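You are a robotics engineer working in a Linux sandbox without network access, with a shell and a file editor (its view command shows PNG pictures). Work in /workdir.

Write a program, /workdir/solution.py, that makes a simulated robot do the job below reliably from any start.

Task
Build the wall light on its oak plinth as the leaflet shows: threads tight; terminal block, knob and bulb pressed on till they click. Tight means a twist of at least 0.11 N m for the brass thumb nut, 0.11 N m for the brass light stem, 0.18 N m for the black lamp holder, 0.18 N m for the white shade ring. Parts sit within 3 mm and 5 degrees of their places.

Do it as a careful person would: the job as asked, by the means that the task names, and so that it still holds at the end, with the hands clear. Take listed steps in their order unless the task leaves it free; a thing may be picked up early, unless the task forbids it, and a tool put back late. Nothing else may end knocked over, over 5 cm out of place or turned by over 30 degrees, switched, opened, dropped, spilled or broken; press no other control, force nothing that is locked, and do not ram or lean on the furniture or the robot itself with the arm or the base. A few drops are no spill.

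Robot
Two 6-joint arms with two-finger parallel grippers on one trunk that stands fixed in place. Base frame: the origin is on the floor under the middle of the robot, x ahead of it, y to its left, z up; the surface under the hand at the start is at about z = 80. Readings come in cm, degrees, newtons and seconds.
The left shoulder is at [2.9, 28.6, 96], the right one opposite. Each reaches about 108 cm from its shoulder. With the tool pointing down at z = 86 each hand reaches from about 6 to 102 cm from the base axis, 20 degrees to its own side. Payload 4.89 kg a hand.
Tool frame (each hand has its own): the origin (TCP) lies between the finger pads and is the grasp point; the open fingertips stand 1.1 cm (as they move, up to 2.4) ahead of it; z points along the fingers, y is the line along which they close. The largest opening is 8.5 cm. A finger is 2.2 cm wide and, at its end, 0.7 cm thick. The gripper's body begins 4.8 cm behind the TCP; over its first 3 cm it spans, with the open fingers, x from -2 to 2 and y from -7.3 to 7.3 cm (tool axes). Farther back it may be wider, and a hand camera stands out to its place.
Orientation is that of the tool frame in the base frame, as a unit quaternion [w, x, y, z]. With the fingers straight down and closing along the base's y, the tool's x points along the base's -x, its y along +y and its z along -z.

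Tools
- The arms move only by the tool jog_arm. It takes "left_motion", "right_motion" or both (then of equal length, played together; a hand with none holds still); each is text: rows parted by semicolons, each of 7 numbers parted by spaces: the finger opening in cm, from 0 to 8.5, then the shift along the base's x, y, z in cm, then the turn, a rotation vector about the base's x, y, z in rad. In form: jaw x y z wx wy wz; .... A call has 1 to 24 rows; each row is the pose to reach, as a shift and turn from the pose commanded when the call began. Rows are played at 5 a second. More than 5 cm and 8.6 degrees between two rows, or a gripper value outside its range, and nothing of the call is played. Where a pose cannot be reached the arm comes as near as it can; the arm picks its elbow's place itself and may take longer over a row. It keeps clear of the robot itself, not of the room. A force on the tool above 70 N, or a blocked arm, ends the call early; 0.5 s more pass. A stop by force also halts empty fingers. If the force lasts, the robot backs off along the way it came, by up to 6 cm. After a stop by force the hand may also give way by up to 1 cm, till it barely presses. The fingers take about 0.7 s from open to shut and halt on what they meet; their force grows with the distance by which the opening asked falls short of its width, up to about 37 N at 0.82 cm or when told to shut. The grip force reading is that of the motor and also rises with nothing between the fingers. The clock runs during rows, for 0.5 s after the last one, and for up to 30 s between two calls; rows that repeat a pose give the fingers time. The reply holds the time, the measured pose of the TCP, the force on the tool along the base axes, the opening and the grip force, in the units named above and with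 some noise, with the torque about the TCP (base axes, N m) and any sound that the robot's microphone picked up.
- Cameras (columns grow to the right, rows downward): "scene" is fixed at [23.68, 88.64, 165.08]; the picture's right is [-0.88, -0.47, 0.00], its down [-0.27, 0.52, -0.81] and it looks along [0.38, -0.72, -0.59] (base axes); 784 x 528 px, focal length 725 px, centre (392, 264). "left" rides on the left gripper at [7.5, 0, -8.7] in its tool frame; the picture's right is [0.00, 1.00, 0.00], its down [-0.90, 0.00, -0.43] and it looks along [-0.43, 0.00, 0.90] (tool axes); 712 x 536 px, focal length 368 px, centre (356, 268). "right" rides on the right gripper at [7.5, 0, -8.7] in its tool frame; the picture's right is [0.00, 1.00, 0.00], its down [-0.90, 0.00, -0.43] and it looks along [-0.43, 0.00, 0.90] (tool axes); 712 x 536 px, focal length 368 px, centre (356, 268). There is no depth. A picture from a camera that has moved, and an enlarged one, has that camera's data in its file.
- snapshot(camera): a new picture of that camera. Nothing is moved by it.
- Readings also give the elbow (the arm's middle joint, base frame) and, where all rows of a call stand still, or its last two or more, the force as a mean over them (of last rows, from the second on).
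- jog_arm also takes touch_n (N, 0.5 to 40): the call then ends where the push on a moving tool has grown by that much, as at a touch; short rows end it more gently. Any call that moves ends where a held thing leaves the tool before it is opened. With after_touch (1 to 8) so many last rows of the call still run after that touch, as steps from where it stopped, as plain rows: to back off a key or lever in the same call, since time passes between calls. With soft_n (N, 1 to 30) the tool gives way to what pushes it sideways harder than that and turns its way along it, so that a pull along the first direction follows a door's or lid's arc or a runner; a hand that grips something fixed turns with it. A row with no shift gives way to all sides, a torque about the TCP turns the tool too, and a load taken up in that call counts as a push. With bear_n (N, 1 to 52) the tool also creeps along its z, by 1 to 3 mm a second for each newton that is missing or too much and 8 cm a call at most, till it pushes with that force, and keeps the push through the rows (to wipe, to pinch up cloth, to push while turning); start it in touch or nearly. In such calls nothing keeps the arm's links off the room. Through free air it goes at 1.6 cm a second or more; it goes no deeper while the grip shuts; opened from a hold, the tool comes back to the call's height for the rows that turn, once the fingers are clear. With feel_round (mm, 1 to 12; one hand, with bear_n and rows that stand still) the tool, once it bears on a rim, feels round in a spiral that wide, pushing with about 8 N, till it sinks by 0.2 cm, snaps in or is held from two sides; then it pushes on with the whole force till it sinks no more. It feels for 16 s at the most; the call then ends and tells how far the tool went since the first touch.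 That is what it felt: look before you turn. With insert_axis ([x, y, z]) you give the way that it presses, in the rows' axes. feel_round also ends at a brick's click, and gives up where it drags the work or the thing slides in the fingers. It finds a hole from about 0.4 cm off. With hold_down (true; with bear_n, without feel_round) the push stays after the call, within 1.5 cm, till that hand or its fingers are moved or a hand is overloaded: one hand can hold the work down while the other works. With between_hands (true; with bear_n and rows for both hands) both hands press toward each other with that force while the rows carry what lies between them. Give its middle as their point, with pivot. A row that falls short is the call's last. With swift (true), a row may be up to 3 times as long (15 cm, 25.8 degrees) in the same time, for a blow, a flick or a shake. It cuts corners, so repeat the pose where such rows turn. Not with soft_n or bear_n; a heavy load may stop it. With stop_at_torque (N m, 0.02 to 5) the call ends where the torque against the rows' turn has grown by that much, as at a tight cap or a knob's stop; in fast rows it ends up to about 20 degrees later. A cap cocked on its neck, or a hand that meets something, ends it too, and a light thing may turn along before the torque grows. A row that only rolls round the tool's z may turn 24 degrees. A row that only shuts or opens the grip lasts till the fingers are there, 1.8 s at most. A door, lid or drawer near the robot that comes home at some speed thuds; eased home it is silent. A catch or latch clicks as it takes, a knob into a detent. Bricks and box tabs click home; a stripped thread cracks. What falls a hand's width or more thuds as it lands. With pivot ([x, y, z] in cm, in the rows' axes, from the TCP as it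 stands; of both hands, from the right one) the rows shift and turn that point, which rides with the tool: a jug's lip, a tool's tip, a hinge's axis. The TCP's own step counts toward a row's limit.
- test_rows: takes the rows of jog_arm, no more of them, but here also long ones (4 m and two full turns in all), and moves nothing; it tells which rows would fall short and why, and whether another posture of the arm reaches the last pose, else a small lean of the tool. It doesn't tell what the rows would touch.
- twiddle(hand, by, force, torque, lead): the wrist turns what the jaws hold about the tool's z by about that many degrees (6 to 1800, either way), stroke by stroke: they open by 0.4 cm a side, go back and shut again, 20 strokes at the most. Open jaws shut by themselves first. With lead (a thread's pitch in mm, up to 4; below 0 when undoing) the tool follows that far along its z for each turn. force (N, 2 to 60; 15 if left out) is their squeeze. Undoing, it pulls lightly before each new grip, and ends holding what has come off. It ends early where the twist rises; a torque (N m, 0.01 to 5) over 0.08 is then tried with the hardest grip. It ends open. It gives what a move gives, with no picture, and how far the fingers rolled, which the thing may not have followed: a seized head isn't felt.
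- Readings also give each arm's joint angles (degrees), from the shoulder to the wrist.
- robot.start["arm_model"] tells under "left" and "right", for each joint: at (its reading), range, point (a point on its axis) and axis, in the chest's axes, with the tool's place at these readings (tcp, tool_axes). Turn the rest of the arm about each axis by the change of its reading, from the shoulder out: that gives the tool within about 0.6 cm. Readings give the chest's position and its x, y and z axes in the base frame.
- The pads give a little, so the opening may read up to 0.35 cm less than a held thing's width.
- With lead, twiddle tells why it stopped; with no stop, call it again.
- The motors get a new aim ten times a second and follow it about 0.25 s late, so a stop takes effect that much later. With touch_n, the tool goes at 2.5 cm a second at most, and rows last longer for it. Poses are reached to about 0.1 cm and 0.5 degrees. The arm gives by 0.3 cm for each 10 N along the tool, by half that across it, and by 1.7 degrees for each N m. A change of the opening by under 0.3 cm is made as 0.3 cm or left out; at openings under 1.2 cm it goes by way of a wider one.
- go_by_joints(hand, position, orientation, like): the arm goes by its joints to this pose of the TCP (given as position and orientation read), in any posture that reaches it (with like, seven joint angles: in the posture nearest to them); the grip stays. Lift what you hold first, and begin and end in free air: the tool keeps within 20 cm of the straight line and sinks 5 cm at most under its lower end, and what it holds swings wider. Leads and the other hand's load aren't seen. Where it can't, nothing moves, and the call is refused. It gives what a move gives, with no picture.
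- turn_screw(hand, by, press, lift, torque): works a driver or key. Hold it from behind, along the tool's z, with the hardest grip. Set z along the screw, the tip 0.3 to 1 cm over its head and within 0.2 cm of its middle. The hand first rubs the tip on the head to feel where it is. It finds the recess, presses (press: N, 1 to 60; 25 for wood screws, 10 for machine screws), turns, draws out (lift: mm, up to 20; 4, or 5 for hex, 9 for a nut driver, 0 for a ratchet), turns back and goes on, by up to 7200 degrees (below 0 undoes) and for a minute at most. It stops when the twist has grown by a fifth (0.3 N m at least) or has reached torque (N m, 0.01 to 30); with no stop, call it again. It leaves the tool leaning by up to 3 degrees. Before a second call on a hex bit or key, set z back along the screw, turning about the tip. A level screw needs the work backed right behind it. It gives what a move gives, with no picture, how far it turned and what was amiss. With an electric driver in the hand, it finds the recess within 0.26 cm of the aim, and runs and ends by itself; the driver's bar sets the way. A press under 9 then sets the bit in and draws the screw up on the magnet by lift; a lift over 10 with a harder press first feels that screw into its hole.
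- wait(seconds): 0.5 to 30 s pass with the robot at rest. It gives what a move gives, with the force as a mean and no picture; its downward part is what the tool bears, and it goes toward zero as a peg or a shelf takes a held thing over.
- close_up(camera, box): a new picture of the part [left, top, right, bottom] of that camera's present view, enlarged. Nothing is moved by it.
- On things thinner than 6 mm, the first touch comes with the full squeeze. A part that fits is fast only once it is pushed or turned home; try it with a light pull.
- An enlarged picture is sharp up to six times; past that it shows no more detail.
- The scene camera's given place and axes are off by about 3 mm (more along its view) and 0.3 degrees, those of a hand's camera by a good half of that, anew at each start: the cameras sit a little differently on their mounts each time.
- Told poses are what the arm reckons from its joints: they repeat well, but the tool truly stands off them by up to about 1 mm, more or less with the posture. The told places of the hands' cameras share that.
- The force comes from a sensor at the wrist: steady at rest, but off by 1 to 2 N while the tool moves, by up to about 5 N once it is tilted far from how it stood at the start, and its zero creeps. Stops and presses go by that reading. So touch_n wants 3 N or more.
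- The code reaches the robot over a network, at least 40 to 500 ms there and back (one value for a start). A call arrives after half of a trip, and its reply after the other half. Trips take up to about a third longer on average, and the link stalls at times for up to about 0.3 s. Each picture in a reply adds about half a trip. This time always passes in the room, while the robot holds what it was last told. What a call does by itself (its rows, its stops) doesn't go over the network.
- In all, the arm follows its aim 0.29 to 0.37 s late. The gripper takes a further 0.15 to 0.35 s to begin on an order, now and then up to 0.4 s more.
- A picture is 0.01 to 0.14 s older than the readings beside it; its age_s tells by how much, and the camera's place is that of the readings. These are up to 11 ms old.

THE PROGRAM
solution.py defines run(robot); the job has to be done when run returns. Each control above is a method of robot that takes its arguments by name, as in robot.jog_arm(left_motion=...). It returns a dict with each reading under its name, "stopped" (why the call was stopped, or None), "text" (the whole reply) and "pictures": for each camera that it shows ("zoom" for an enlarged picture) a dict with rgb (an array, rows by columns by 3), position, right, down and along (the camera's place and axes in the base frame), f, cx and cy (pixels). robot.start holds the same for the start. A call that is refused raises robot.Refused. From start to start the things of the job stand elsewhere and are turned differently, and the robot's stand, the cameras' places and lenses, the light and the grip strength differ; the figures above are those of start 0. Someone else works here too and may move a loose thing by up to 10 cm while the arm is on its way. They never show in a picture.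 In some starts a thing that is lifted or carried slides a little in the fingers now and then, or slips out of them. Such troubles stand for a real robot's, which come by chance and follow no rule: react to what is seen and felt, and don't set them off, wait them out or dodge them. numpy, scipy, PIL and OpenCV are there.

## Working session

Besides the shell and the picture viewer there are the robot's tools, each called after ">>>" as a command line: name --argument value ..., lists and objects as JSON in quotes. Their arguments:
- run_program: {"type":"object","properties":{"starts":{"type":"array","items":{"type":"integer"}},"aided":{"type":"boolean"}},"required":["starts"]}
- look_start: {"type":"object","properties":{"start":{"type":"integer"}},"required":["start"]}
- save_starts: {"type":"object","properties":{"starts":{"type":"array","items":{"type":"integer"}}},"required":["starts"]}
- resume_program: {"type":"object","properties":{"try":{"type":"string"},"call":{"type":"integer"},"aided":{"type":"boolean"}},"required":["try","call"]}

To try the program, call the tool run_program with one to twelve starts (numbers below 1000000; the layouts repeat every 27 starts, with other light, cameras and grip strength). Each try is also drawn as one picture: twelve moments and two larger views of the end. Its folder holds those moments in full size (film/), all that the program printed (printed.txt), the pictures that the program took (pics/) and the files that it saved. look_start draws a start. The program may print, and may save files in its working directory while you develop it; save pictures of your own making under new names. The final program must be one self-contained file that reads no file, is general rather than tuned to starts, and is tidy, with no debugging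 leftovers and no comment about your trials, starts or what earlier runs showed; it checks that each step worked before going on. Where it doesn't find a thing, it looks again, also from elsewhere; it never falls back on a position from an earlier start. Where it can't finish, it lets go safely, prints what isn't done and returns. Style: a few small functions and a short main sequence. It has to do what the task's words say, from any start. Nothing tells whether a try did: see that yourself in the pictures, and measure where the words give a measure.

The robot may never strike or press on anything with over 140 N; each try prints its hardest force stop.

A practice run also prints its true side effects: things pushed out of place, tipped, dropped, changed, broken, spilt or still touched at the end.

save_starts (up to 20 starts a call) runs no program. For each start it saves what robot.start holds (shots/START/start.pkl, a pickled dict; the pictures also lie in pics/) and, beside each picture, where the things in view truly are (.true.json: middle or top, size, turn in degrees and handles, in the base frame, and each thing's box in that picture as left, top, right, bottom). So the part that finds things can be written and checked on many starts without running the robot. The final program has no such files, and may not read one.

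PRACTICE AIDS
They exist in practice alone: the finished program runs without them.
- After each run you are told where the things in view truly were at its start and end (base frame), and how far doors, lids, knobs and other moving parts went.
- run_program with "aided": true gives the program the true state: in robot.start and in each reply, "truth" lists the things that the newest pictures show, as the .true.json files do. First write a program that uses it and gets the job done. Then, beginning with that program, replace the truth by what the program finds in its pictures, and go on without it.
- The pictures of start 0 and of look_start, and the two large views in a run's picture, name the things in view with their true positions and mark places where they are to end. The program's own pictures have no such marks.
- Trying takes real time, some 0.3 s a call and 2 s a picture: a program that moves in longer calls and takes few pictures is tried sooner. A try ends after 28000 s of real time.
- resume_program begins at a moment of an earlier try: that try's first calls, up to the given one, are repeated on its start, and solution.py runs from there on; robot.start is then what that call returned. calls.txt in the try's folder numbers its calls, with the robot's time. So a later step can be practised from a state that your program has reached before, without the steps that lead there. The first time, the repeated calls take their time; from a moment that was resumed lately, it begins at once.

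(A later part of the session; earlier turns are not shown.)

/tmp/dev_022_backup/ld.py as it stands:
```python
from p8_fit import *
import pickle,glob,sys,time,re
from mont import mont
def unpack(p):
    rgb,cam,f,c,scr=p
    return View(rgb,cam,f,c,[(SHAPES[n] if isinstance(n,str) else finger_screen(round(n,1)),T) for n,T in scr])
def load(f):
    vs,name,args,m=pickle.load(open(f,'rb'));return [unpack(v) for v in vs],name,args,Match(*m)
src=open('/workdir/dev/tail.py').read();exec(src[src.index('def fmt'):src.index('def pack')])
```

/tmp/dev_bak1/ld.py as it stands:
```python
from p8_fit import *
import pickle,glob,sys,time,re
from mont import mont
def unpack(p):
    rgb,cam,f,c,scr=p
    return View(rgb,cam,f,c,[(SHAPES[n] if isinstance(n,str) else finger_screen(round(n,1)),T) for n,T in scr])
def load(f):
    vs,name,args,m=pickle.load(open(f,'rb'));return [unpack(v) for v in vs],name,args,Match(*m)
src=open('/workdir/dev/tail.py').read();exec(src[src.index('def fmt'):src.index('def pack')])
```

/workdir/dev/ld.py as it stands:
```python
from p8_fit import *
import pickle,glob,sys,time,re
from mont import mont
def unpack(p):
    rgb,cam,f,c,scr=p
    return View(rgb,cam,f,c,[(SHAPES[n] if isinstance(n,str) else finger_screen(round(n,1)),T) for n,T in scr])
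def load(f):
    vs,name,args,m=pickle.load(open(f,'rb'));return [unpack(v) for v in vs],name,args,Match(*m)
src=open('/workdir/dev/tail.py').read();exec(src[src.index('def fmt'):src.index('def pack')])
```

```bash
cd /workdir; mkdir -p dev/old/v034; cp dev/p*.py dev/old/v034/; cp solution.py dev/old/clean_v034.py
```

```text
(no output)
```

>>> run_program --starts '[380,372,365,354,355,357,360,371,374,375,376,377]' --aided false

```text
start 380: the program ran to its end; ended at 1048 s after 650 calls; force stops 0; side effects: none; picture: runs/034_start380/film.png
truly, at the start (base frame, cm): brass cover rose middle [89.6, 21.2, 83.4], turned 84.0 degrees; brass gallery cup middle [78.0, 34.2, 80.6], turned -127.0 degrees; green enamel shade middle [88.8, -21.7, 82.4], turned 100.0 degrees; lever terminal block middle [66.5, 5.2, 81.4], turned 6.0 degrees; brass thumb nut middle [69.9, 9.9, 81.7], turned 97.0 degrees; brass thumb nut middle [66.1, 26.5, 80.8], turned 7.0 degrees; black dimmer knob middle [59.4, -6.6, 80.8], turned 70.0 degrees; brass light stem middle [90.9, 40.3, 80.9], turned -117.0 degrees; black lamp holder middle [70.2, -10.6, 83.1], turned 31.0 degrees; white shade ring middle [67.3, -25.8, 81.5], turned -66.0 degrees; opal globe bulb middle [60.4, -21.2, 81.9], turned -127.0 degrees; drill driver chuck middle [88.7, 41.0, 100.7], turned to -0.0 degrees (shut 0.0, open 360.0); oak moulding middle [72.0, -44.0, 84.0], turned -90.0 degrees; green block battery middle [79.0, -38.0, 80.8], turned -90.0 degrees; oak light plinth middle [81.0, 0.0, 83.9], turned -90.0 degrees
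truly, at the end (base frame, cm): brass cover rose middle [81.2, 2.4, 85.6], turned 90.0 degrees; brass gallery cup middle [81.1, 2.3, 93.3], turned -159.0 degrees; green enamel shade middle [81.1, 2.5, 96.8], turned 131.0 degrees; lever terminal block middle [81.1, 2.5, 84.0], turned 90.0 degrees; brass thumb nut middle [81.1, 6.1, 86.5], turned 17.0 degrees; brass thumb nut middle [81.1, -1.1, 86.5], turned -82.0 degrees; black dimmer knob middle [81.1, -6.2, 84.3], turned 100.0 degrees; brass light stem middle [81.2, 2.4, 90.5], turned -90.0 degrees; black lamp holder middle [81.2, 2.4, 95.0], turned 12.0 degrees; white shade ring middle [81.2, 2.4, 96.1], turned -80.0 degrees; opal globe bulb middle [81.2, 2.4, 99.3], turned -39.0 degrees
truly, parts that move: drill driver chuck turns from 0 (shut) to 360 (open) degrees: -0 at the start, -0 to 6.2 on the way, 6.2 at the end; drill driver trigger slides from 0 (shut) to 8 (open) mm: -0 at the start, -0 to -0 on the way, -0 at the end; drill driver direction switch slides from 0 (shut) to 8 (open) mm: 0 at the start, 0 to 0 on the way, 0 at the end; drill driver battery release button slides from 0 (shut) to 4 (open) mm: -0 at the start, -0 to -0 on the way, -0 at the end; arbor press lever turns from 0 (shut) to 100 (open) degrees: -0 at the start, -0 to -0 on the way, -0 at the end; glue gun switch turns from -8 (shut) to 8 (open) degrees: -8 at the start, -8 to -8 on the way, -8 at the end; arbor press ram slides from 0 (shut) to 40 (open) mm: -0 at the start, -0 to -0 on the way, -0 at the end; smoke detector test button slides from 0 (shut) to 4 (open) mm: -0 at the start, -0 to -0 on the way, -0 at the end
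stem: it slipped out of the fingers
The wall light is built.

start 372: the program ran to its end; ended at 1131 s after 574 calls; force stops 0; side effects: none; picture: runs/034_start372/film.png
truly, at the start (base frame, cm): brass cover rose middle [81.5, 23.5, 83.4], turned -90.0 degrees; brass gallery cup middle [68.5, 22.9, 81.5], turned -19.0 degrees; green enamel shade middle [82.8, -17.1, 82.4], turned -104.0 degrees; lever terminal block middle [66.5, 12.7, 81.6], turned 134.0 degrees; brass thumb nut middle [62.8, 27.4, 81.7], turned 43.0 degrees; brass thumb nut middle [61.6, 38.4, 80.8], turned -51.0 degrees; black dimmer knob middle [62.4, 3.7, 81.7], turned 36.0 degrees; brass light stem middle [80.1, 42.1, 80.9], turned -146.0 degrees; black lamp holder middle [64.8, -6.8, 83.1], turned -31.0 degrees; white shade ring middle [69.5, -25.8, 81.5], turned 42.0 degrees; opal globe bulb middle [56.6, -13.9, 81.9], turned 17.0 degrees; drill driver chuck middle [83.7, 46.0, 100.7], turned to -0.0 degrees (shut 0.0, open 360.0); oak moulding middle [67.0, -39.0, 84.0], turned -90.0 degrees; oak light plinth middle [76.0, 5.0, 83.9], turned -90.0 degrees; wall light kit board middle [76.0, 5.0, 81.0], turned -90.0 degrees; green block battery middle [74.0, -33.0, 80.8], turned -90.0 degrees
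truly, at the end (base frame, cm): brass cover rose middle [76.2, 7.4, 85.6], turned -91.0 degrees; brass gallery cup middle [76.2, 7.4, 93.3], turned -34.0 degrees; green enamel shade middle [76.1, 7.5, 96.8], turned -69.0 degrees; lever terminal block middle [76.1, 7.5, 84.0], turned 90.0 degrees; brass thumb nut middle [76.1, 3.9, 86.5], turned -40.0 degrees; brass thumb nut middle [76.1, 11.1, 86.5], turned -103.0 degrees; black dimmer knob middle [76.0, -1.2, 84.3], turned -24.0 degrees; brass light stem middle [76.2, 7.4, 90.5], turned -70.0 degrees; black lamp holder middle [76.2, 7.4, 95.0], turned -60.0 degrees; white shade ring middle [76.2, 7.4, 96.1], turned 48.0 degrees; opal globe bulb middle [76.2, 7.4, 99.3], turned 59.0 degrees; glue gun switch middle [75.0, -57.0, 94.9], turned to -8.0 degrees (shut -8.0, open 8.0); oak moulding middle [67.0, -39.0, 84.0], turned -90.0 degrees; glue gun trigger middle [74.1, -55.5, 88.5], slid to -0.0 (shut 0.0, open 1.2)
truly, parts that move: drill driver chuck turns from 0 (shut) to 360 (open) degrees: -0 at the start, -0 to -0 on the way, -0 at the end; drill driver trigger slides from 0 (shut) to 8 (open) mm: -0 at the start, -0 to -0 on the way, -0 at the end; drill driver direction switch slides from 0 (shut) to 8 (open) mm: 0 at the start, 0 to 0 on the way, 0 at the end; glue gun trigger slides from 0 (shut) to 12 (open) mm: -0 at the start, -0 to -0 on the way, -0 at the end; drill driver battery release button slides from 0 (shut) to 4 (open) mm: -0 at the start, -0 to -0 on the way, -0 at the end; smoke detector test button slides from 0 (shut) to 4 (open) mm: -0 at the start, -0 to -0 on the way, -0 at the end; arbor press lever turns from 0 (shut) to 100 (open) degrees: -0 at the start, -0 to -0 on the way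, -0 at the end; glue gun switch turns from -8 (shut) to 8 (open) degrees: -8 at the start, -8 to -8 on the way, -8 at the end
The wall light is built.

start 365: the program ran to its end; ended at 1734 s after 926 calls; force stops 0; side effects: none; picture: runs/034_start365/film.png
truly, at the start (base frame, cm): brass cover rose middle [91.5, 13.5, 83.4], turned -90.0 degrees; brass gallery cup middle [75.4, 15.2, 81.5], turned -153.0 degrees; green enamel shade middle [90.5, -26.5, 82.4], turned -90.0 degrees; lever terminal block middle [77.9, 7.9, 81.6], turned -117.0 degrees; brass thumb nut middle [93.5, 22.8, 81.7], turned -7.0 degrees; brass thumb nut middle [76.9, 25.3, 81.7], turned -15.0 degrees; black dimmer knob middle [70.6, -7.3, 81.3], turned -143.0 degrees; brass light stem middle [87.8, 27.0, 81.5], turned 27.0 degrees; black lamp holder middle [68.4, -1.4, 81.9], turned -85.0 degrees; white shade ring middle [68.5, -39.8, 80.6], turned 0.0 degrees; opal globe bulb middle [76.5, -25.2, 84.1], turned -90.0 degrees; drill driver chuck middle [93.7, 36.0, 100.7], turned to -0.0 degrees (shut 0.0, open 360.0)
truly, at the end (base frame, cm): brass cover rose middle [85.9, -3.0, 85.6], turned -91.0 degrees; brass gallery cup middle [85.9, -3.0, 93.3], turned -169.0 degrees; green enamel shade middle [85.9, -3.0, 96.8], turned -34.0 degrees; lever terminal block middle [85.8, -2.9, 84.0], turned -90.0 degrees; brass thumb nut middle [85.8, -6.5, 86.5], turned 2.0 degrees; brass thumb nut middle [85.9, 0.7, 86.5], turned -97.0 degrees; black dimmer knob middle [85.7, -11.6, 84.3], turned 165.0 degrees; brass light stem middle [85.9, -3.0, 90.5], turned 121.0 degrees; black lamp holder middle [85.9, -3.0, 95.0], turned -86.0 degrees; white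 shade ring middle [85.9, -3.0, 96.1], turned 15.0 degrees; opal globe bulb middle [85.9, -3.0, 99.3], turned -76.0 degrees
truly, parts that move: drill driver chuck turns from 0 (shut) to 360 (open) degrees: -0 at the start, -0 to -0 on the way, -0 at the end; drill driver battery release button slides from 0 (shut) to 4 (open) mm: -0 at the start, -0 to -0 on the way, -0 at the end; drill driver trigger slides from 0 (shut) to 8 (open) mm: -0 at the start, -0 to -0 on the way, -0 at the end; arbor press ram slides from 0 (shut) to 40 (open) mm: -0 at the start, -0 to -0 on the way, -0 at the end; glue gun switch turns from -8 (shut) to 8 (open) degrees: -8 at the start, -8 to -8 on the way, -8 at the end; arbor press lever turns from 0 (shut) to 100 (open) degrees: -0 at the start, -0 to -0 on the way, -0 at the end; smoke detector test button slides from 0 (shut) to 4 (open) mm: -0 at the start, -0 to -0 on the way, -0 at the end; glue gun trigger slides from 0 (shut) to 12 (open) mm: -0 at the start, -0 to -0 on the way, -0 at the end
rose: it does not sit right
rose: its place is out of reach as it is held
rose: it does not sit right
rose: it does not go on its place
rose: it does not sit right
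rose: it does not go on its place
The wall light is built.

start 354: the program ran to its end; ended at 1278 s after 621 calls; force stops 0; side effects: none; picture: runs/034_start354/film.png
truly, at the start (base frame, cm): brass cover rose middle [91.5, 23.5, 83.4], turned -90.0 degrees; brass gallery cup middle [80.0, 39.4, 80.6], turned 153.0 degrees; green enamel shade middle [92.3, -17.7, 82.4], turned 102.0 degrees; lever terminal block middle [91.7, 34.6, 81.6], turned -172.0 degrees; brass thumb nut middle [75.1, 18.4, 81.7], turned 146.0 degrees; brass thumb nut middle [65.3, 30.6, 80.8], turned 96.0 degrees; black dimmer knob middle [68.4, -9.1, 80.8], turned -175.0 degrees; brass light stem middle [79.8, 29.8, 81.8], turned 1.0 degrees; black lamp holder middle [75.3, 8.0, 83.1], turned 178.0 degrees; white shade ring middle [63.9, -20.4, 80.6], turned 83.0 degrees; opal globe bulb middle [76.5, -15.2, 84.1], turned -90.0 degrees; oak moulding middle [77.0, -39.0, 84.0], turned -90.0 degrees; green block battery middle [84.0, -33.0, 80.8], turned -90.0 degrees; drill driver chuck middle [93.7, 46.0, 100.7], turned to -0.0 degrees (shut 0.0, open 360.0); smoke detector test button middle [89.8, -38.0, 83.4], slid to -0.0 (shut 0.0, open 0.4); glue gun switch middle [85.0, -57.0, 94.9], turned to -8.0 degrees (shut -8.0, open 8.0)
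truly, at the end (base frame, cm): brass cover rose middle [86.1, 7.3, 85.6], turned -90.0 degrees; brass gallery cup middle [86.1, 7.2, 93.3], turned 119.0 degrees; green enamel shade middle [86.2, 7.2, 96.8], turned 86.0 degrees; lever terminal block middle [86.0, 7.4, 84.0], turned 91.0 degrees; brass thumb nut middle [86.0, 11.0, 86.5], turned 61.0 degrees; brass thumb nut middle [86.0, 3.8, 86.5], turned 8.0 degrees; black dimmer knob middle [86.0, -1.3, 84.3], turned -115.0 degrees; brass light stem middle [86.1, 7.3, 90.5], turned 75.0 degrees; black lamp holder middle [86.1, 7.3, 95.0], turned 153.0 degrees; white shade ring middle [86.1, 7.3, 96.1], turned 84.0 degrees; opal globe bulb middle [86.1, 7.3, 99.3], turned -74.0 degrees
truly, parts that move: drill driver chuck turns from 0 (shut) to 360 (open) degrees: -0 at the start, -0 to -0 on the way, -0 at the end; smoke detector test button slides from 0 (shut) to 4 (open) mm: -0 at the start, -0 to -0 on the way, -0 at the end; glue gun switch turns from -8 (shut) to 8 (open) degrees: -8 at the start, -8 to -8 on the way, -8 at the end; drill driver trigger slides from 0 (shut) to 8 (open) mm: -0 at the start, -0 to -0 on the way, -0 at the end; drill driver direction switch slides from 0 (shut) to 8 (open) mm: 0 at the start, 0 to 0 on the way, 0 at the end; drill driver battery release button slides from 0 (shut) to 4 (open) mm: -0 at the start, -0 to -0 on the way, -0 at the end; glue gun trigger slides from 0 (shut) to 12 (open) mm: -0 at the start, -0 to -0 on the way, -0 at the end; arbor press lever turns from 0 (shut) to 100 (open) degrees: -0 at the start, -0 to -0 on the way, -0 at the end
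The wall light is built.

start 355: the program ran to its end; ended at 1203 s after 646 calls; force stops 0; side effects: none; picture: runs/034_start355/film.png
truly, at the start (base frame, cm): brass cover rose middle [86.5, 8.5, 83.4], turned -90.0 degrees; brass gallery cup middle [72.6, 3.1, 81.5], turned 156.0 degrees; green enamel shade middle [87.4, -32.3, 82.4], turned -81.0 degrees; lever terminal block middle [91.2, 17.0, 81.6], turned 107.0 degrees; brass thumb nut middle [75.2, 9.7, 81.7], turned -169.0 degrees; brass thumb nut middle [68.3, 20.7, 81.7], turned -60.0 degrees; black dimmer knob middle [67.2, -17.8, 81.7], turned 92.0 degrees; brass light stem middle [69.2, 11.0, 81.8], turned 23.0 degrees; black lamp holder middle [59.8, -24.5, 82.2], turned 149.0 degrees; white shade ring middle [65.9, -39.3, 81.2], turned -64.0 degrees; opal globe bulb middle [71.5, -30.2, 84.1], turned -90.0 degrees; oak light plinth middle [81.0, -10.0, 83.9], turned -90.0 degrees; wall light kit board middle [81.0, -10.0, 81.0], turned -90.0 degrees; oak moulding middle [72.0, -54.0, 84.0], turned -90.0 degrees; drill driver chuck middle [88.7, 31.0, 100.7], turned to -0.0 degrees (shut 0.0, open 360.0); green block battery middle [79.0, -48.0, 80.8], turned -90.0 degrees
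truly, at the end (base frame, cm): brass cover rose middle [81.0, -7.7, 85.6], turned -90.0 degrees; brass gallery cup middle [81.0, -7.8, 93.3], turned 148.0 degrees; green enamel shade middle [81.0, -7.6, 96.8], turned -70.0 degrees; lever terminal block middle [80.9, -7.6, 84.0], turned 91.0 degrees; brass thumb nut middle [80.9, -4.0, 86.5], turned 137.0 degrees; brass thumb nut middle [80.9, -11.2, 86.5], turned -54.0 degrees; brass light stem middle [81.0, -7.7, 90.5], turned 89.0 degrees; black lamp holder middle [81.0, -7.7, 95.0], turned 129.0 degrees; white shade ring middle [81.0, -7.7, 96.1], turned -63.0 degrees; opal globe bulb middle [81.0, -7.7, 99.3], turned -75.0 degrees
truly, parts that move: drill driver chuck turns from 0 (shut) to 360 (open) degrees: -0 at the start, -0 to -0 on the way, -0 at the end; drill driver battery release button slides from 0 (shut) to 4 (open) mm: -0 at the start, -0 to -0 on the way, -0 at the end; drill driver trigger slides from 0 (shut) to 8 (open) mm: -0 at the start, -0 to -0 on the way, -0 at the end; drill driver direction switch slides from 0 (shut) to 8 (open) mm: 0 at the start, 0 to 0 on the way, 0 at the end; arbor press lever turns from 0 (shut) to 100 (open) degrees: -0 at the start, -0 to -0 on the way, -0 at the end; arbor press ram slides from 0 (shut) to 40 (open) mm: -0 at the start, -0 to -0 on the way, -0 at the end; smoke detector test button slides from 0 (shut) to 4 (open) mm: -0 at the start, -0 to -0 on the way, -0 at the end; glue gun switch turns from -8 (shut) to 8 (open) degrees: -8 at the start, -8 to -8 on the way, -8 at the end
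The wall light is built.

start 357: the program ran to its end; ended at 1244 s after 655 calls; force stops 0; side effects: none; picture: runs/034_start357/film.png
truly, at the start (base frame, cm): brass cover rose middle [88.8, 22.1, 83.4], turned 75.0 degrees; brass gallery cup middle [93.1, 33.4, 81.5], turned -38.0 degrees; green enamel shade middle [90.5, -16.5, 82.4], turned -90.0 degrees; lever terminal block middle [71.3, 19.6, 81.3], turned 3.0 degrees; brass thumb nut middle [72.3, 13.0, 81.7], turned -126.0 degrees; brass thumb nut middle [74.0, 32.7, 81.7], turned 2.0 degrees; black dimmer knob middle [70.8, -3.5, 81.3], turned -137.0 degrees; brass light stem middle [74.7, 38.7, 81.2], turned -21.0 degrees; black lamp holder middle [74.8, 5.8, 83.1], turned -96.0 degrees; white shade ring middle [71.1, -27.1, 81.1], turned 71.0 degrees; opal globe bulb middle [65.5, -11.3, 81.9], turned 107.0 degrees; oak moulding middle [77.0, -39.0, 84.0], turned -90.0 degrees; green block battery middle [84.0, -33.0, 80.8], turned -90.0 degrees; glue gun switch middle [85.0, -57.0, 94.9], turned to -8.0 degrees (shut -8.0, open 8.0); smoke detector test button middle [89.8, -38.0, 83.4], slid to -0.0 (shut 0.0, open 0.4); glue gun trigger middle [84.1, -55.5, 88.5], slid to -0.0 (shut 0.0, open 1.2)
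truly, at the end (base frame, cm): brass cover rose middle [86.1, 7.4, 85.6], turned 89.0 degrees; brass gallery cup middle [86.1, 7.4, 93.3], turned -54.0 degrees; green enamel shade middle [86.1, 7.3, 96.8], turned -79.0 degrees; lever terminal block middle [86.0, 7.5, 84.0], turned -90.0 degrees; brass thumb nut middle [86.0, 3.9, 86.5], turned -141.0 degrees; brass thumb nut middle [86.1, 11.1, 86.5], turned -35.0 degrees; black dimmer knob middle [86.0, -1.2, 84.3], turned -77.0 degrees; brass light stem middle [86.1, 7.4, 90.5], turned 135.0 degrees; black lamp holder middle [86.1, 7.4, 95.0], turned -118.0 degrees; white shade ring middle [86.1, 7.4, 96.1], turned 103.0 degrees; opal globe bulb middle [86.1, 7.4, 99.3], turned 180.0 degrees
truly, parts that move: glue gun switch turns from -8 (shut) to 8 (open) degrees: -8 at the start, -8 to -8 on the way, -8 at the end; smoke detector test button slides from 0 (shut) to 4 (open) mm: -0 at the start, -0 to -0 on the way, -0 at the end; glue gun trigger slides from 0 (shut) to 12 (open) mm: -0 at the start, -0 to -0 on the way, -0 at the end; drill driver chuck turns from 0 (shut) to 360 (open) degrees: -0 at the start, -0 to -0 on the way, -0 at the end; drill driver direction switch slides from 0 (shut) to 8 (open) mm: 0 at the start, 0 to 0 on the way, 0 at the end; drill driver battery release button slides from 0 (shut) to 4 (open) mm: -0 at the start, -0 to -0 on the way, -0 at the end; arbor press lever turns from 0 (shut) to 100 (open) degrees: -0 at the start, -0 to -0 on the way, -0 at the end; arbor press ram slides from 0 (shut) to 40 (open) mm: -0 at the start, -0 to -0 on the way, -0 at the end
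The wall light is built.

start 360: the program ran to its end; ended at 984 s after 546 calls; force stops 0; side effects: none; picture: runs/034_start360/film.png
truly, at the start (base frame, cm): brass cover rose middle [89.0, 28.2, 83.4], turned -8.0 degrees; brass gallery cup middle [70.9, 28.4, 81.2], turned 179.0 degrees; green enamel shade middle [90.5, -11.5, 82.4], turned -90.0 degrees; lever terminal block middle [74.1, 17.2, 81.6], turned 51.0 degrees; brass thumb nut middle [80.4, 33.8, 81.7], turned 123.0 degrees; brass thumb nut middle [64.4, 36.1, 80.8], turned -72.0 degrees; black dimmer knob middle [74.3, 3.9, 81.7], turned -139.0 degrees; brass light stem middle [85.3, 43.4, 81.2], turned 88.0 degrees; black lamp holder middle [68.5, 0.2, 82.2], turned -65.0 degrees; white shade ring middle [71.3, -23.8, 80.6], turned 178.0 degrees; opal globe bulb middle [65.4, -13.6, 81.9], turned 93.0 degrees; oak moulding middle [77.0, -34.0, 84.0], turned -90.0 degrees; green block battery middle [84.0, -28.0, 80.8], turned -90.0 degrees; oak light plinth middle [86.0, 10.0, 83.9], turned -90.0 degrees
truly, at the end (base frame, cm): brass cover rose middle [86.2, 12.3, 85.6], turned -90.0 degrees; brass gallery cup middle [86.2, 12.3, 93.3], turned 164.0 degrees; green enamel shade middle [86.2, 12.2, 96.8], turned -14.0 degrees; lever terminal block middle [86.1, 12.4, 84.0], turned 90.0 degrees; brass thumb nut middle [86.1, 16.0, 86.5], turned 38.0 degrees; brass thumb nut middle [86.1, 8.8, 86.5], turned -156.0 degrees; black dimmer knob middle [86.1, 3.7, 84.3], turned 161.0 degrees; brass light stem middle [86.2, 12.3, 90.5], turned 105.0 degrees; black lamp holder middle [86.2, 12.3, 95.0], turned -77.0 degrees; white shade ring middle [86.2, 12.3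, 96.1], turned 169.0 degrees; opal globe bulb middle [86.2, 12.3, 99.3], turned -150.0 degrees
truly, parts that move: drill driver chuck turns from 0 (shut) to 360 (open) degrees: -0 at the start, -0 to -0 on the way, -0 at the end; drill driver trigger slides from 0 (shut) to 8 (open) mm: -0 at the start, -0 to -0 on the way, -0 at the end; drill driver direction switch slides from 0 (shut) to 8 (open) mm: 0 at the start, 0 to 0 on the way, 0 at the end; glue gun trigger slides from 0 (shut) to 12 (open) mm: -0 at the start, -0 to -0 on the way, -0 at the end; arbor press lever turns from 0 (shut) to 100 (open) degrees: -0 at the start, -0 to -0 on the way, -0 at the end; smoke detector test button slides from 0 (shut) to 4 (open) mm: -0 at the start, -0 to -0 on the way, -0 at the end; glue gun switch turns from -8 (shut) to 8 (open) degrees: -8 at the start, -8 to -8 on the way, -8 at the end; arbor press ram slides from 0 (shut) to 40 (open) mm: -0 at the start, -0 to -0 on the way, -0 at the end
The wall light is built.

start 371: the program ran to its end; ended at 1160 s after 584 calls; force stops 0; side effects: none; picture: runs/034_start371/film.png
truly, at the start (base frame, cm): brass cover rose middle [86.5, 13.5, 83.4], turned -90.0 degrees; brass gallery cup middle [76.7, 18.9, 81.5], turned 161.0 degrees; green enamel shade middle [85.5, -26.5, 82.4], turned -90.0 degrees; lever terminal block middle [66.0, 1.0, 81.2], turned 178.0 degrees; brass thumb nut middle [84.8, 22.3, 81.7], turned 129.0 degrees; brass thumb nut middle [72.5, 27.6, 80.8], turned 179.0 degrees; black dimmer knob middle [62.8, -15.5, 80.8], turned -129.0 degrees; brass light stem middle [69.0, 16.9, 81.8], turned 84.0 degrees; black lamp holder middle [68.8, -4.8, 83.1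], turned 111.0 degrees; white shade ring middle [54.0, -32.0, 80.6], turned -15.0 degrees; opal globe bulb middle [71.5, -25.2, 84.1], turned -90.0 degrees; drill driver chuck middle [88.7, 36.0, 100.7], turned to -0.0 degrees (shut 0.0, open 360.0); drill driver trigger middle [98.2, 36.0, 95.9], slid to -0.0 (shut 0.0, open 0.8); oak light plinth middle [81.0, -5.0, 83.9], turned -90.0 degrees; wall light kit board middle [81.0, -5.0, 81.0], turned -90.0 degrees; drill driver middle [99.5, 36.0, 94.4], turned 90.0 degrees
truly, at the end (base frame, cm): brass cover rose middle [81.2, -2.7, 85.6], turned -91.0 degrees; brass gallery cup middle [81.2, -2.8, 93.3], turned 142.0 degrees; green enamel shade middle [81.2, -2.7, 96.8], turned -73.0 degrees; lever terminal block middle [81.1, -2.6, 84.0], turned 90.0 degrees; brass thumb nut middle [81.2, 1.0, 86.5], turned 48.0 degrees; brass thumb nut middle [81.1, -6.2, 86.5], turned 171.0 degrees; black dimmer knob middle [81.1, -11.3, 84.3], turned -69.0 degrees; brass light stem middle [81.2, -2.7, 90.5], turned 59.0 degrees; black lamp holder middle [81.2, -2.7, 95.0], turned 76.0 degrees; white shade ring middle [81.2, -2.7, 96.1], turned -26.0 degrees; opal globe bulb middle [81.2, -2.7, 99.3], turned -75.0 degrees
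truly, parts that move: drill driver chuck turns from 0 (shut) to 360 (open) degrees: -0 at the start, -0 to -0 on the way, -0 at the end; drill driver trigger slides from 0 (shut) to 8 (open) mm: -0 at the start, -0 to -0 on the way, -0 at the end; drill driver direction switch slides from 0 (shut) to 8 (open) mm: 0 at the start, 0 to 0 on the way, 0 at the end; drill driver battery release button slides from 0 (shut) to 4 (open) mm: -0 at the start, -0 to -0 on the way, -0 at the end; arbor press lever turns from 0 (shut) to 100 (open) degrees: -0 at the start, -0 to -0 on the way, -0 at the end; arbor press ram slides from 0 (shut) to 40 (open) mm: -0 at the start, -0 to -0 on the way, -0 at the end; glue gun switch turns from -8 (shut) to 8 (open) degrees: -8 at the start, -8 to -8 on the way, -8 at the end; smoke detector test button slides from 0 (shut) to 4 (open) mm: -0 at the start, -0 to -0 on the way, -0 at the end
The wall light is built.

start 374: the program ran to its end; ended at 1081 s after 649 calls; force stops 0; side effects: none; picture: runs/034_start374/film.png
truly, at the start (base frame, cm): brass cover rose middle [86.5, 18.5, 83.4], turned -90.0 degrees; brass gallery cup middle [83.1, 34.4, 80.6], turned -55.0 degrees; green enamel shade middle [85.5, -21.5, 82.4], turned -90.0 degrees; lever terminal block middle [66.5, 22.3, 81.4], turned -1.0 degrees; brass thumb nut middle [71.2, 7.6, 81.7], turned 81.0 degrees; brass thumb nut middle [68.2, 33.9, 80.8], turned 12.0 degrees; black dimmer knob middle [69.9, -6.4, 81.7], turned 136.0 degrees; brass light stem middle [75.7, 17.5, 81.8], turned -40.0 degrees; black lamp holder middle [61.8, -10.5, 82.2], turned 98.0 degrees; white shade ring middle [72.8, -29.4, 81.5], turned 147.0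 degrees; opal globe bulb middle [58.6, -19.0, 81.9], turned 120.0 degrees; oak moulding middle [72.0, -44.0, 84.0], turned -90.0 degrees; green block battery middle [79.0, -38.0, 80.8], turned -90.0 degrees; smoke detector test button middle [84.8, -43.0, 83.4], slid to -0.0 (shut 0.0, open 0.4); grey block battery middle [89.0, -43.0, 83.9], turned -90.0 degrees; glue gun switch middle [80.0, -62.0, 94.9], turned to -8.0 degrees (shut -8.0, open 8.0)
truly, at the end (base frame, cm): brass cover rose middle [81.2, 2.4, 85.6], turned -91.0 degrees; brass gallery cup middle [81.2, 2.4, 93.3], turned -79.0 degrees; green enamel shade middle [81.1, 2.5, 96.8], turned -61.0 degrees; lever terminal block middle [81.1, 2.5, 84.0], turned -90.0 degrees; brass thumb nut middle [81.1, 6.1, 86.5], turned 14.0 degrees; brass thumb nut middle [81.1, -1.1, 86.5], turned -42.0 degrees; black dimmer knob middle [81.1, -6.2, 84.3], turned 165.0 degrees; brass light stem middle [81.2, 2.4, 90.5], turned 74.0 degrees; black lamp holder middle [81.2, 2.4, 95.0], turned 72.0 degrees; white shade ring middle [81.2, 2.4, 96.1], turned 132.0 degrees; opal globe bulb middle [81.2, 2.4, 99.3], turned -180.0 degrees
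truly, parts that move: smoke detector test button slides from 0 (shut) to 4 (open) mm: -0 at the start, -0 to -0 on the way, -0 at the end; glue gun switch turns from -8 (shut) to 8 (open) degrees: -8 at the start, -8 to -8 on the way, -8 at the end; drill driver chuck turns from 0 (shut) to 360 (open) degrees: -0 at the start, -0 to -0 on the way, -0 at the end; drill driver direction switch slides from 0 (shut) to 8 (open) mm: 0 at the start, 0 to 0 on the way, 0 at the end; laser level switch turns from -8 (shut) to 8 (open) degrees: -8 at the start, -8 to -8 on the way, -8 at the end; drill driver trigger slides from 0 (shut) to 8 (open) mm: -0 at the start, -0 to -0 on the way, -0 at the end; drill driver battery release button slides from 0 (shut) to 4 (open) mm: -0 at the start, -0 to -0 on the way, -0 at the end; glue gun trigger slides from 0 (shut) to 12 (open) mm: -0 at the start, -0 to -0 on the way, -0 at the end
block: it does not go on its place
The wall light is built.

start 375: the program ran to its end; ended at 1037 s after 541 calls; force stops 0; side effects: none; picture: runs/034_start375/film.png
truly, at the start (base frame, cm): brass cover rose middle [89.3, 18.6, 83.4], turned 54.0 degrees; brass gallery cup middle [77.0, 33.9, 80.6], turned -39.0 degrees; green enamel shade middle [85.5, -21.5, 82.4], turned -90.0 degrees; lever terminal block middle [66.5, 19.7, 81.4], turned -162.0 degrees; brass thumb nut middle [75.4, 13.6, 81.7], turned -84.0 degrees; brass thumb nut middle [69.0, 25.1, 81.7], turned 81.0 degrees; black dimmer knob middle [64.3, 2.4, 80.8], turned 5.0 degrees; brass light stem middle [85.4, 30.1, 81.8], turned 19.0 degrees; black lamp holder middle [59.6, -7.1, 82.2], turned 82.0 degrees; white shade ring middle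 [68.9, -33.2, 80.6], turned 24.0 degrees; opal globe bulb middle [62.4, -19.9, 81.9], turned 119.0 degrees; drill driver chuck middle [88.7, 41.0, 100.7], turned to -0.0 degrees (shut 0.0, open 360.0); oak moulding middle [72.0, -44.0, 84.0], turned -90.0 degrees
truly, at the end (base frame, cm): brass cover rose middle [81.1, 2.3, 85.6], turned 90.0 degrees; brass gallery cup middle [81.1, 2.2, 93.3], turned -69.0 degrees; green enamel shade middle [81.1, 2.3, 96.8], turned -59.0 degrees; lever terminal block middle [81.0, 2.4, 84.0], turned -90.0 degrees; brass thumb nut middle [81.1, 6.0, 86.5], turned -138.0 degrees; brass thumb nut middle [81.0, -1.2, 86.5], turned -4.0 degrees; black dimmer knob middle [81.0, -6.3, 84.3], turned -55.0 degrees; brass light stem middle [81.1, 2.3, 90.5], turned 68.0 degrees; black lamp holder middle [81.1, 2.3, 95.0], turned 50.0 degrees; white shade ring middle [81.1, 2.3, 96.1], turned 38.0 degrees; opal globe bulb middle [81.1, 2.3, 99.3], turned -180.0 degrees
truly, parts that move: drill driver chuck turns from 0 (shut) to 360 (open) degrees: -0 at the start, -0 to -0 on the way, -0 at the end; drill driver direction switch slides from 0 (shut) to 8 (open) mm: 0 at the start, 0 to 0 on the way, 0 at the end; drill driver trigger slides from 0 (shut) to 8 (open) mm: -0 at the start, -0 to -0 on the way, -0 at the end; drill driver battery release button slides from 0 (shut) to 4 (open) mm: -0 at the start, -0 to -0 on the way, -0 at the end; arbor press lever turns from 0 (shut) to 100 (open) degrees: -0 at the start, -0 to -0 on the way, -0 at the end; glue gun switch turns from -8 (shut) to 8 (open) degrees: -8 at the start, -8 to -8 on the way, -8 at the end; arbor press ram slides from 0 (shut) to 40 (open) mm: -0 at the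 start, -0 to -0 on the way, -0 at the end; smoke detector test button slides from 0 (shut) to 4 (open) mm: -0 at the start, -0 to -0 on the way, -0 at the end
The wall light is built.

start 376: the program ran to its end; ended at 1372 s after 616 calls; force stops 0; side effects: none; picture: runs/034_start376/film.png
truly, at the start (base frame, cm): brass cover rose middle [91.5, 23.5, 83.4], turned -90.0 degrees; brass gallery cup middle [81.5, 20.0, 81.5], turned -90.0 degrees; green enamel shade middle [90.5, -16.5, 82.4], turned -90.0 degrees; lever terminal block middle [87.8, 35.5, 81.6], turned -17.0 degrees; brass thumb nut middle [70.9, 18.6, 80.8], turned 51.0 degrees; brass thumb nut middle [73.8, 38.7, 80.8], turned 104.0 degrees; black dimmer knob middle [66.2, -0.5, 80.8], turned 71.0 degrees; brass light stem middle [72.9, 25.0, 81.8], turned -90.0 degrees; black lamp holder middle [69.3, -10.0, 82.2], turned 104.0 degrees; white shade ring middle [74.1, -21.5, 81.5], turned 165.0 degrees; opal globe bulb middle [76.5, -15.2, 84.1], turned -90.0 degrees; drill driver chuck middle [93.7, 46.0, 100.7], turned to -0.0 degrees (shut 0.0, open 360.0); oak moulding middle [77.0, -39.0, 84.0], turned -90.0 degrees; oak light plinth middle [86.0, 5.0, 83.9], turned -90.0 degrees; green block battery middle [84.0, -33.0, 80.8], turned -90.0 degrees; wall light kit board middle [86.0, 5.0, 81.0], turned -90.0 degrees
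truly, at the end (base frame, cm): brass cover rose middle [86.1, 7.4, 85.6], turned -90.0 degrees; brass gallery cup middle [86.1, 7.5, 93.3], turned -93.0 degrees; green enamel shade middle [86.1, 7.3, 96.8], turned -110.0 degrees; lever terminal block middle [86.0, 7.5, 84.0], turned -90.0 degrees; brass thumb nut middle [86.0, 11.1, 86.5], turned -33.0 degrees; brass thumb nut middle [86.0, 3.9, 86.5], turned 83.0 degrees; black dimmer knob middle [86.0, -1.2, 84.3], turned 101.0 degrees; brass light stem middle [86.1, 7.4, 90.5], turned 104.0 degrees; black lamp holder middle [86.1, 7.4, 95.0], turned 98.0 degrees; white shade ring middle [86.1, 7.4, 96.1], turned 168.0 degrees; opal globe bulb middle [86.1, 7.4, 99.3], turned -75.0 degrees
truly, parts that move: drill driver chuck turns from 0 (shut) to 360 (open) degrees: -0 at the start, -0 to -0 on the way, -0 at the end; drill driver trigger slides from 0 (shut) to 8 (open) mm: -0 at the start, -0 to -0 on the way, -0 at the end; drill driver direction switch slides from 0 (shut) to 8 (open) mm: 0 at the start, 0 to 0 on the way, 0 at the end; arbor press lever turns from 0 (shut) to 100 (open) degrees: -0 at the start, -0 to -0 on the way, -0 at the end; arbor press ram slides from 0 (shut) to 40 (open) mm: -0 at the start, -0 to -0 on the way, -0 at the end; smoke detector test button slides from 0 (shut) to 4 (open) mm: -0 at the start, -0 to -0 on the way, -0 at the end; glue gun switch turns from -8 (shut) to 8 (open) degrees: -8 at the start, -8 to -8 on the way, -8 at the end; drill driver battery release button slides from 0 (shut) to 4 (open) mm: -0 at the start, -0 to -0 on the way, -0 at the end
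The wall light is built.

start 377: the program ran to its end; ended at 962 s after 582 calls; force stops 0; side effects: none; picture: runs/034_start377/film.png
truly, at the start (base frame, cm): brass cover rose middle [86.5, 18.5, 83.4], turned -90.0 degrees; brass gallery cup middle [76.9, 17.3, 81.5], turned -174.0 degrees; green enamel shade middle [85.5, -21.5, 82.4], turned -90.0 degrees; lever terminal block middle [83.3, 26.9, 81.6], turned 173.0 degrees; brass thumb nut middle [67.8, 18.0, 81.7], turned -138.0 degrees; brass thumb nut middle [66.7, 32.0, 80.8], turned 5.0 degrees; black dimmer knob middle [63.4, -12.1, 80.8], turned 117.0 degrees; brass light stem middle [87.4, 30.7, 81.8], turned 64.0 degrees; black lamp holder middle [60.4, -3.7, 82.2], turned -150.0 degrees; white shade ring middle [67.8, -27.8, 81.5], turned 3.0 degrees; opal globe bulb middle [71.5, -20.2, 84.1], turned -90.0 degrees; oak moulding middle [72.0, -44.0, 84.0], turned -90.0 degrees; green block battery middle [79.0, -38.0, 80.8], turned -90.0 degrees; smoke detector test button middle [84.8, -43.0, 83.4], slid to -0.0 (shut 0.0, open 0.4); oak light plinth middle [81.0, 0.0, 83.9], turned -90.0 degrees; wall light kit board middle [81.0, 0.0, 81.0], turned -90.0 degrees
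truly, at the end (base frame, cm): brass cover rose middle [81.1, 2.4, 85.6], turned -91.0 degrees; brass gallery cup middle [81.1, 2.4, 93.3], turned 165.0 degrees; green enamel shade middle [81.1, 2.4, 96.8], turned -58.0 degrees; lever terminal block middle [81.0, 2.5, 84.0], turned 90.0 degrees; brass thumb nut middle [81.1, 6.1, 86.5], turned 139.0 degrees; brass thumb nut middle [81.0, -1.1, 86.5], turned -35.0 degrees; black dimmer knob middle [81.0, -6.2, 84.3], turned 175.0 degrees; brass light stem middle [81.1, 2.4, 90.5], turned 104.0 degrees; black lamp holder middle [81.1, 2.4, 95.0], turned -167.0 degrees; white shade ring middle [81.1, 2.4, 96.1], turned -2.0 degrees; opal globe bulb middle [81.1, 2.4, 99.3], turned -75.0 degrees
truly, parts that move: smoke detector test button slides from 0 (shut) to 4 (open) mm: -0 at the start, -0 to -0 on the way, -0 at the end; drill driver chuck turns from 0 (shut) to 360 (open) degrees: -0 at the start, -0 to -0 on the way, -0 at the end; drill driver direction switch slides from 0 (shut) to 8 (open) mm: 0 at the start, 0 to 0 on the way, 0 at the end; drill driver trigger slides from 0 (shut) to 8 (open) mm: -0 at the start, -0 to -0 on the way, -0 at the end; drill driver battery release button slides from 0 (shut) to 4 (open) mm: -0 at the start, -0 to -0 on the way, -0 at the end; arbor press lever turns from 0 (shut) to 100 (open) degrees: -0 at the start, -0 to -0 on the way, -0 at the end; arbor press ram slides from 0 (shut) to 40 (open) mm: -0 at the start, -0 to -0 on the way, -0 at the end; glue gun switch turns from -8 (shut) to 8 (open) degrees: -8 at the start, -8 to -8 on the way, -8 at the end
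stem: it slipped out of the fingers
The wall light is built.
```

```bash
cd /workdir; ls runs/034_start380 runs/034_start380/film runs/034_start365/film; ls runs/034_start380/pics | wc -l; head -c 1500 runs/034_start380/calls.txt; cat dev/t_353.py | head -60
```

```text
runs/034_start365/film:
00_0s.png
01_47s.png
02_96s.png
03_165s.png
04_265s.png
05_384s.png
06_615s.png
07_798s.png
08_984s.png
09_1213s.png
10_1418s.png
11_1734s.png

runs/034_start380:
calls.txt
film
film.png
pics
printed.txt
solution.py

runs/034_start380/film:
00_0s.png
01_38s.png
02_89s.png
03_132s.png
04_190s.png
05_265s.png
06_332s.png
07_460s.png
08_637s.png
09_785s.png
10_918s.png
11_1048s.png
184
1 0.1 s close_up
2 0.2 s close_up
3 0.3 s test_rows
4 3.1 s jog_arm
5 3.2 s test_rows
6 5.5 s jog_arm
7 5.6 s snapshot
8 5.7 s test_rows
9 7.3 s jog_arm
10 7.3 s snapshot
11 7.5 s test_rows
12 12.4 s jog_arm
13 12.5 s snapshot
14 12.6 s test_rows
15 14.2 s jog_arm
16 14.2 s snapshot
17 14.4 s test_rows
18 16.9 s jog_arm
19 16.9 s snapshot
20 17.1 s test_rows
21 18.6 s jog_arm
22 18.6 s snapshot
23 18.8 s test_rows
24 21.6 s jog_arm
25 21.6 s snapshot
26 21.8 s test_rows
27 23.3 s jog_arm
28 23.3 s snapshot
29 23.5 s test_rows
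30 28.2 s jog_arm
31 28.4 s test_rows
32 31.3 s jog_arm
33 31.3 s snapshot
34 31.5 s test_rows
35 33.0 s jog_arm
36 33.0 s snapshot
37 33.2 s test_rows
38 38.2 s jog_arm
39 38.2 s snapshot
40 38.4 s test_rows
41 39.9 s jog_arm
42 39.9 s snapshot
43 40.1 s test_rows
44 42.4 s jog_arm
45 42.4 s snapshot
46 42.6 s test_rows
47 44.1 s jog_arm
48 44.1 s snapshot
49 44.3 s test_rows
50 46.6 s jog_arm
51 46.7 s snapshot
52 46.8 s test_rows
53 48.4 s jog_arm
54 48.4 s snapshot
55 64.1 s test_rows
56 68.9 s jog_arm
57 69.3 s test_rows
58 73.2 s jog_arm
59 73.3 s close_up
60 73.6 s test_rows
61 75.1 s jog_arm
62 75.1 s close_up
63 76.5 s test_rows
64 79.7 s jog_arm
65 81.6 s jog_arm
66 83.1 s jog_arm
67 84.6 s jog_arm
68 85.7 s test_rows
69 89.2 s jog_arm
70 89.3 s close_up
71 90.2 s test_rows
72 91.7 s jog_arm
73 91.8 s close_up
74 93.3 s jog_arm
75 96.8 s jog_arm
76 98.5 s jog_arm
77 100.4 s jog_arm
78 102.1 s jog_arm
79 103.7 s jog_arm
80 103.7 s close_up
81 10from ld import *
from sv import Dummy
import json
from PIL import Image
d='../runs/033_start353/pics/'
b=Bench(Dummy()); H=dict(left=b.hands[0],right=b.hands[1])
def load(f,h):
    j=json.load(open(f)); cam=pose(j['position'],Rotation.from_matrix(np.column_stack([j['right'],j['down'],j['along']])).as_matrix())
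    tool=cam@inv(MOUNT); j['rgb']=np.array(Image.open(f[:-4]+'png').convert('RGB')); h.gap=8.5
    return h.view(j,tool),tool
fs=[f for f in sorted(glob.glob(d+'*.json')) if re.search(r'_(left|right).json',f) and not f.endswith(('000_left.json','000_right.json'))]
print([f[-14:-5] for f in fs])
views=[load(f,H[re.search('_(left|right)',f).group(1)])[0] for f in fs[:16]]
note_scene(b,views)
def near(cl,name):
    p=cl[(cl[:,0]<98)&(cl[:,1]>33)&(cl[:,1]<50)&(cl[:,2]>95)]
    print(name,[(x,len(q),q[:,1].min().round(1),q[:,1].max().round(1),q[:,2].min().round(1),q[:,2].max().round(1)) for x in range(78,94,2) for q in [p[(p[:,0]>=x)&(p[:,0]<x+2)]] if len(q)])
np.set_printoptions(legacy='1.25')
near(b.clutter,'353')
near(pickle.load(open(sorted(glob.glob('../runs/030_start299/state*.pkl'))[1],'rb'))[3],'299')
pickle.dump((b.lamp,b.loose,b.clutter),open('/tmp/s353.pkl','wb'))
tree=cKDTree(b.clutter[(b.clutter[:,2]>95)&(b.clutter[:,1]>30)&(b.clutter[:,0]<98)])
for f in sorted(glob.glob(d+'*_zoom.json')):
    v,tool=load(f,H['left'])
    if tool[1,3]>22 and tool[0,3]>70:
        mid,rad=H['left'].balls(tool,8.5); c=tree.query(mid)[0]-rad
        print(f[-13:-5],tool[:3,3].round(1),'tilt %.0f'%angle(tool[:3,2],-Z),'roll %.0f'%H['left'].roll(tool),'clear %.1f'%c.min(),c.argmin()-len(c))
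```

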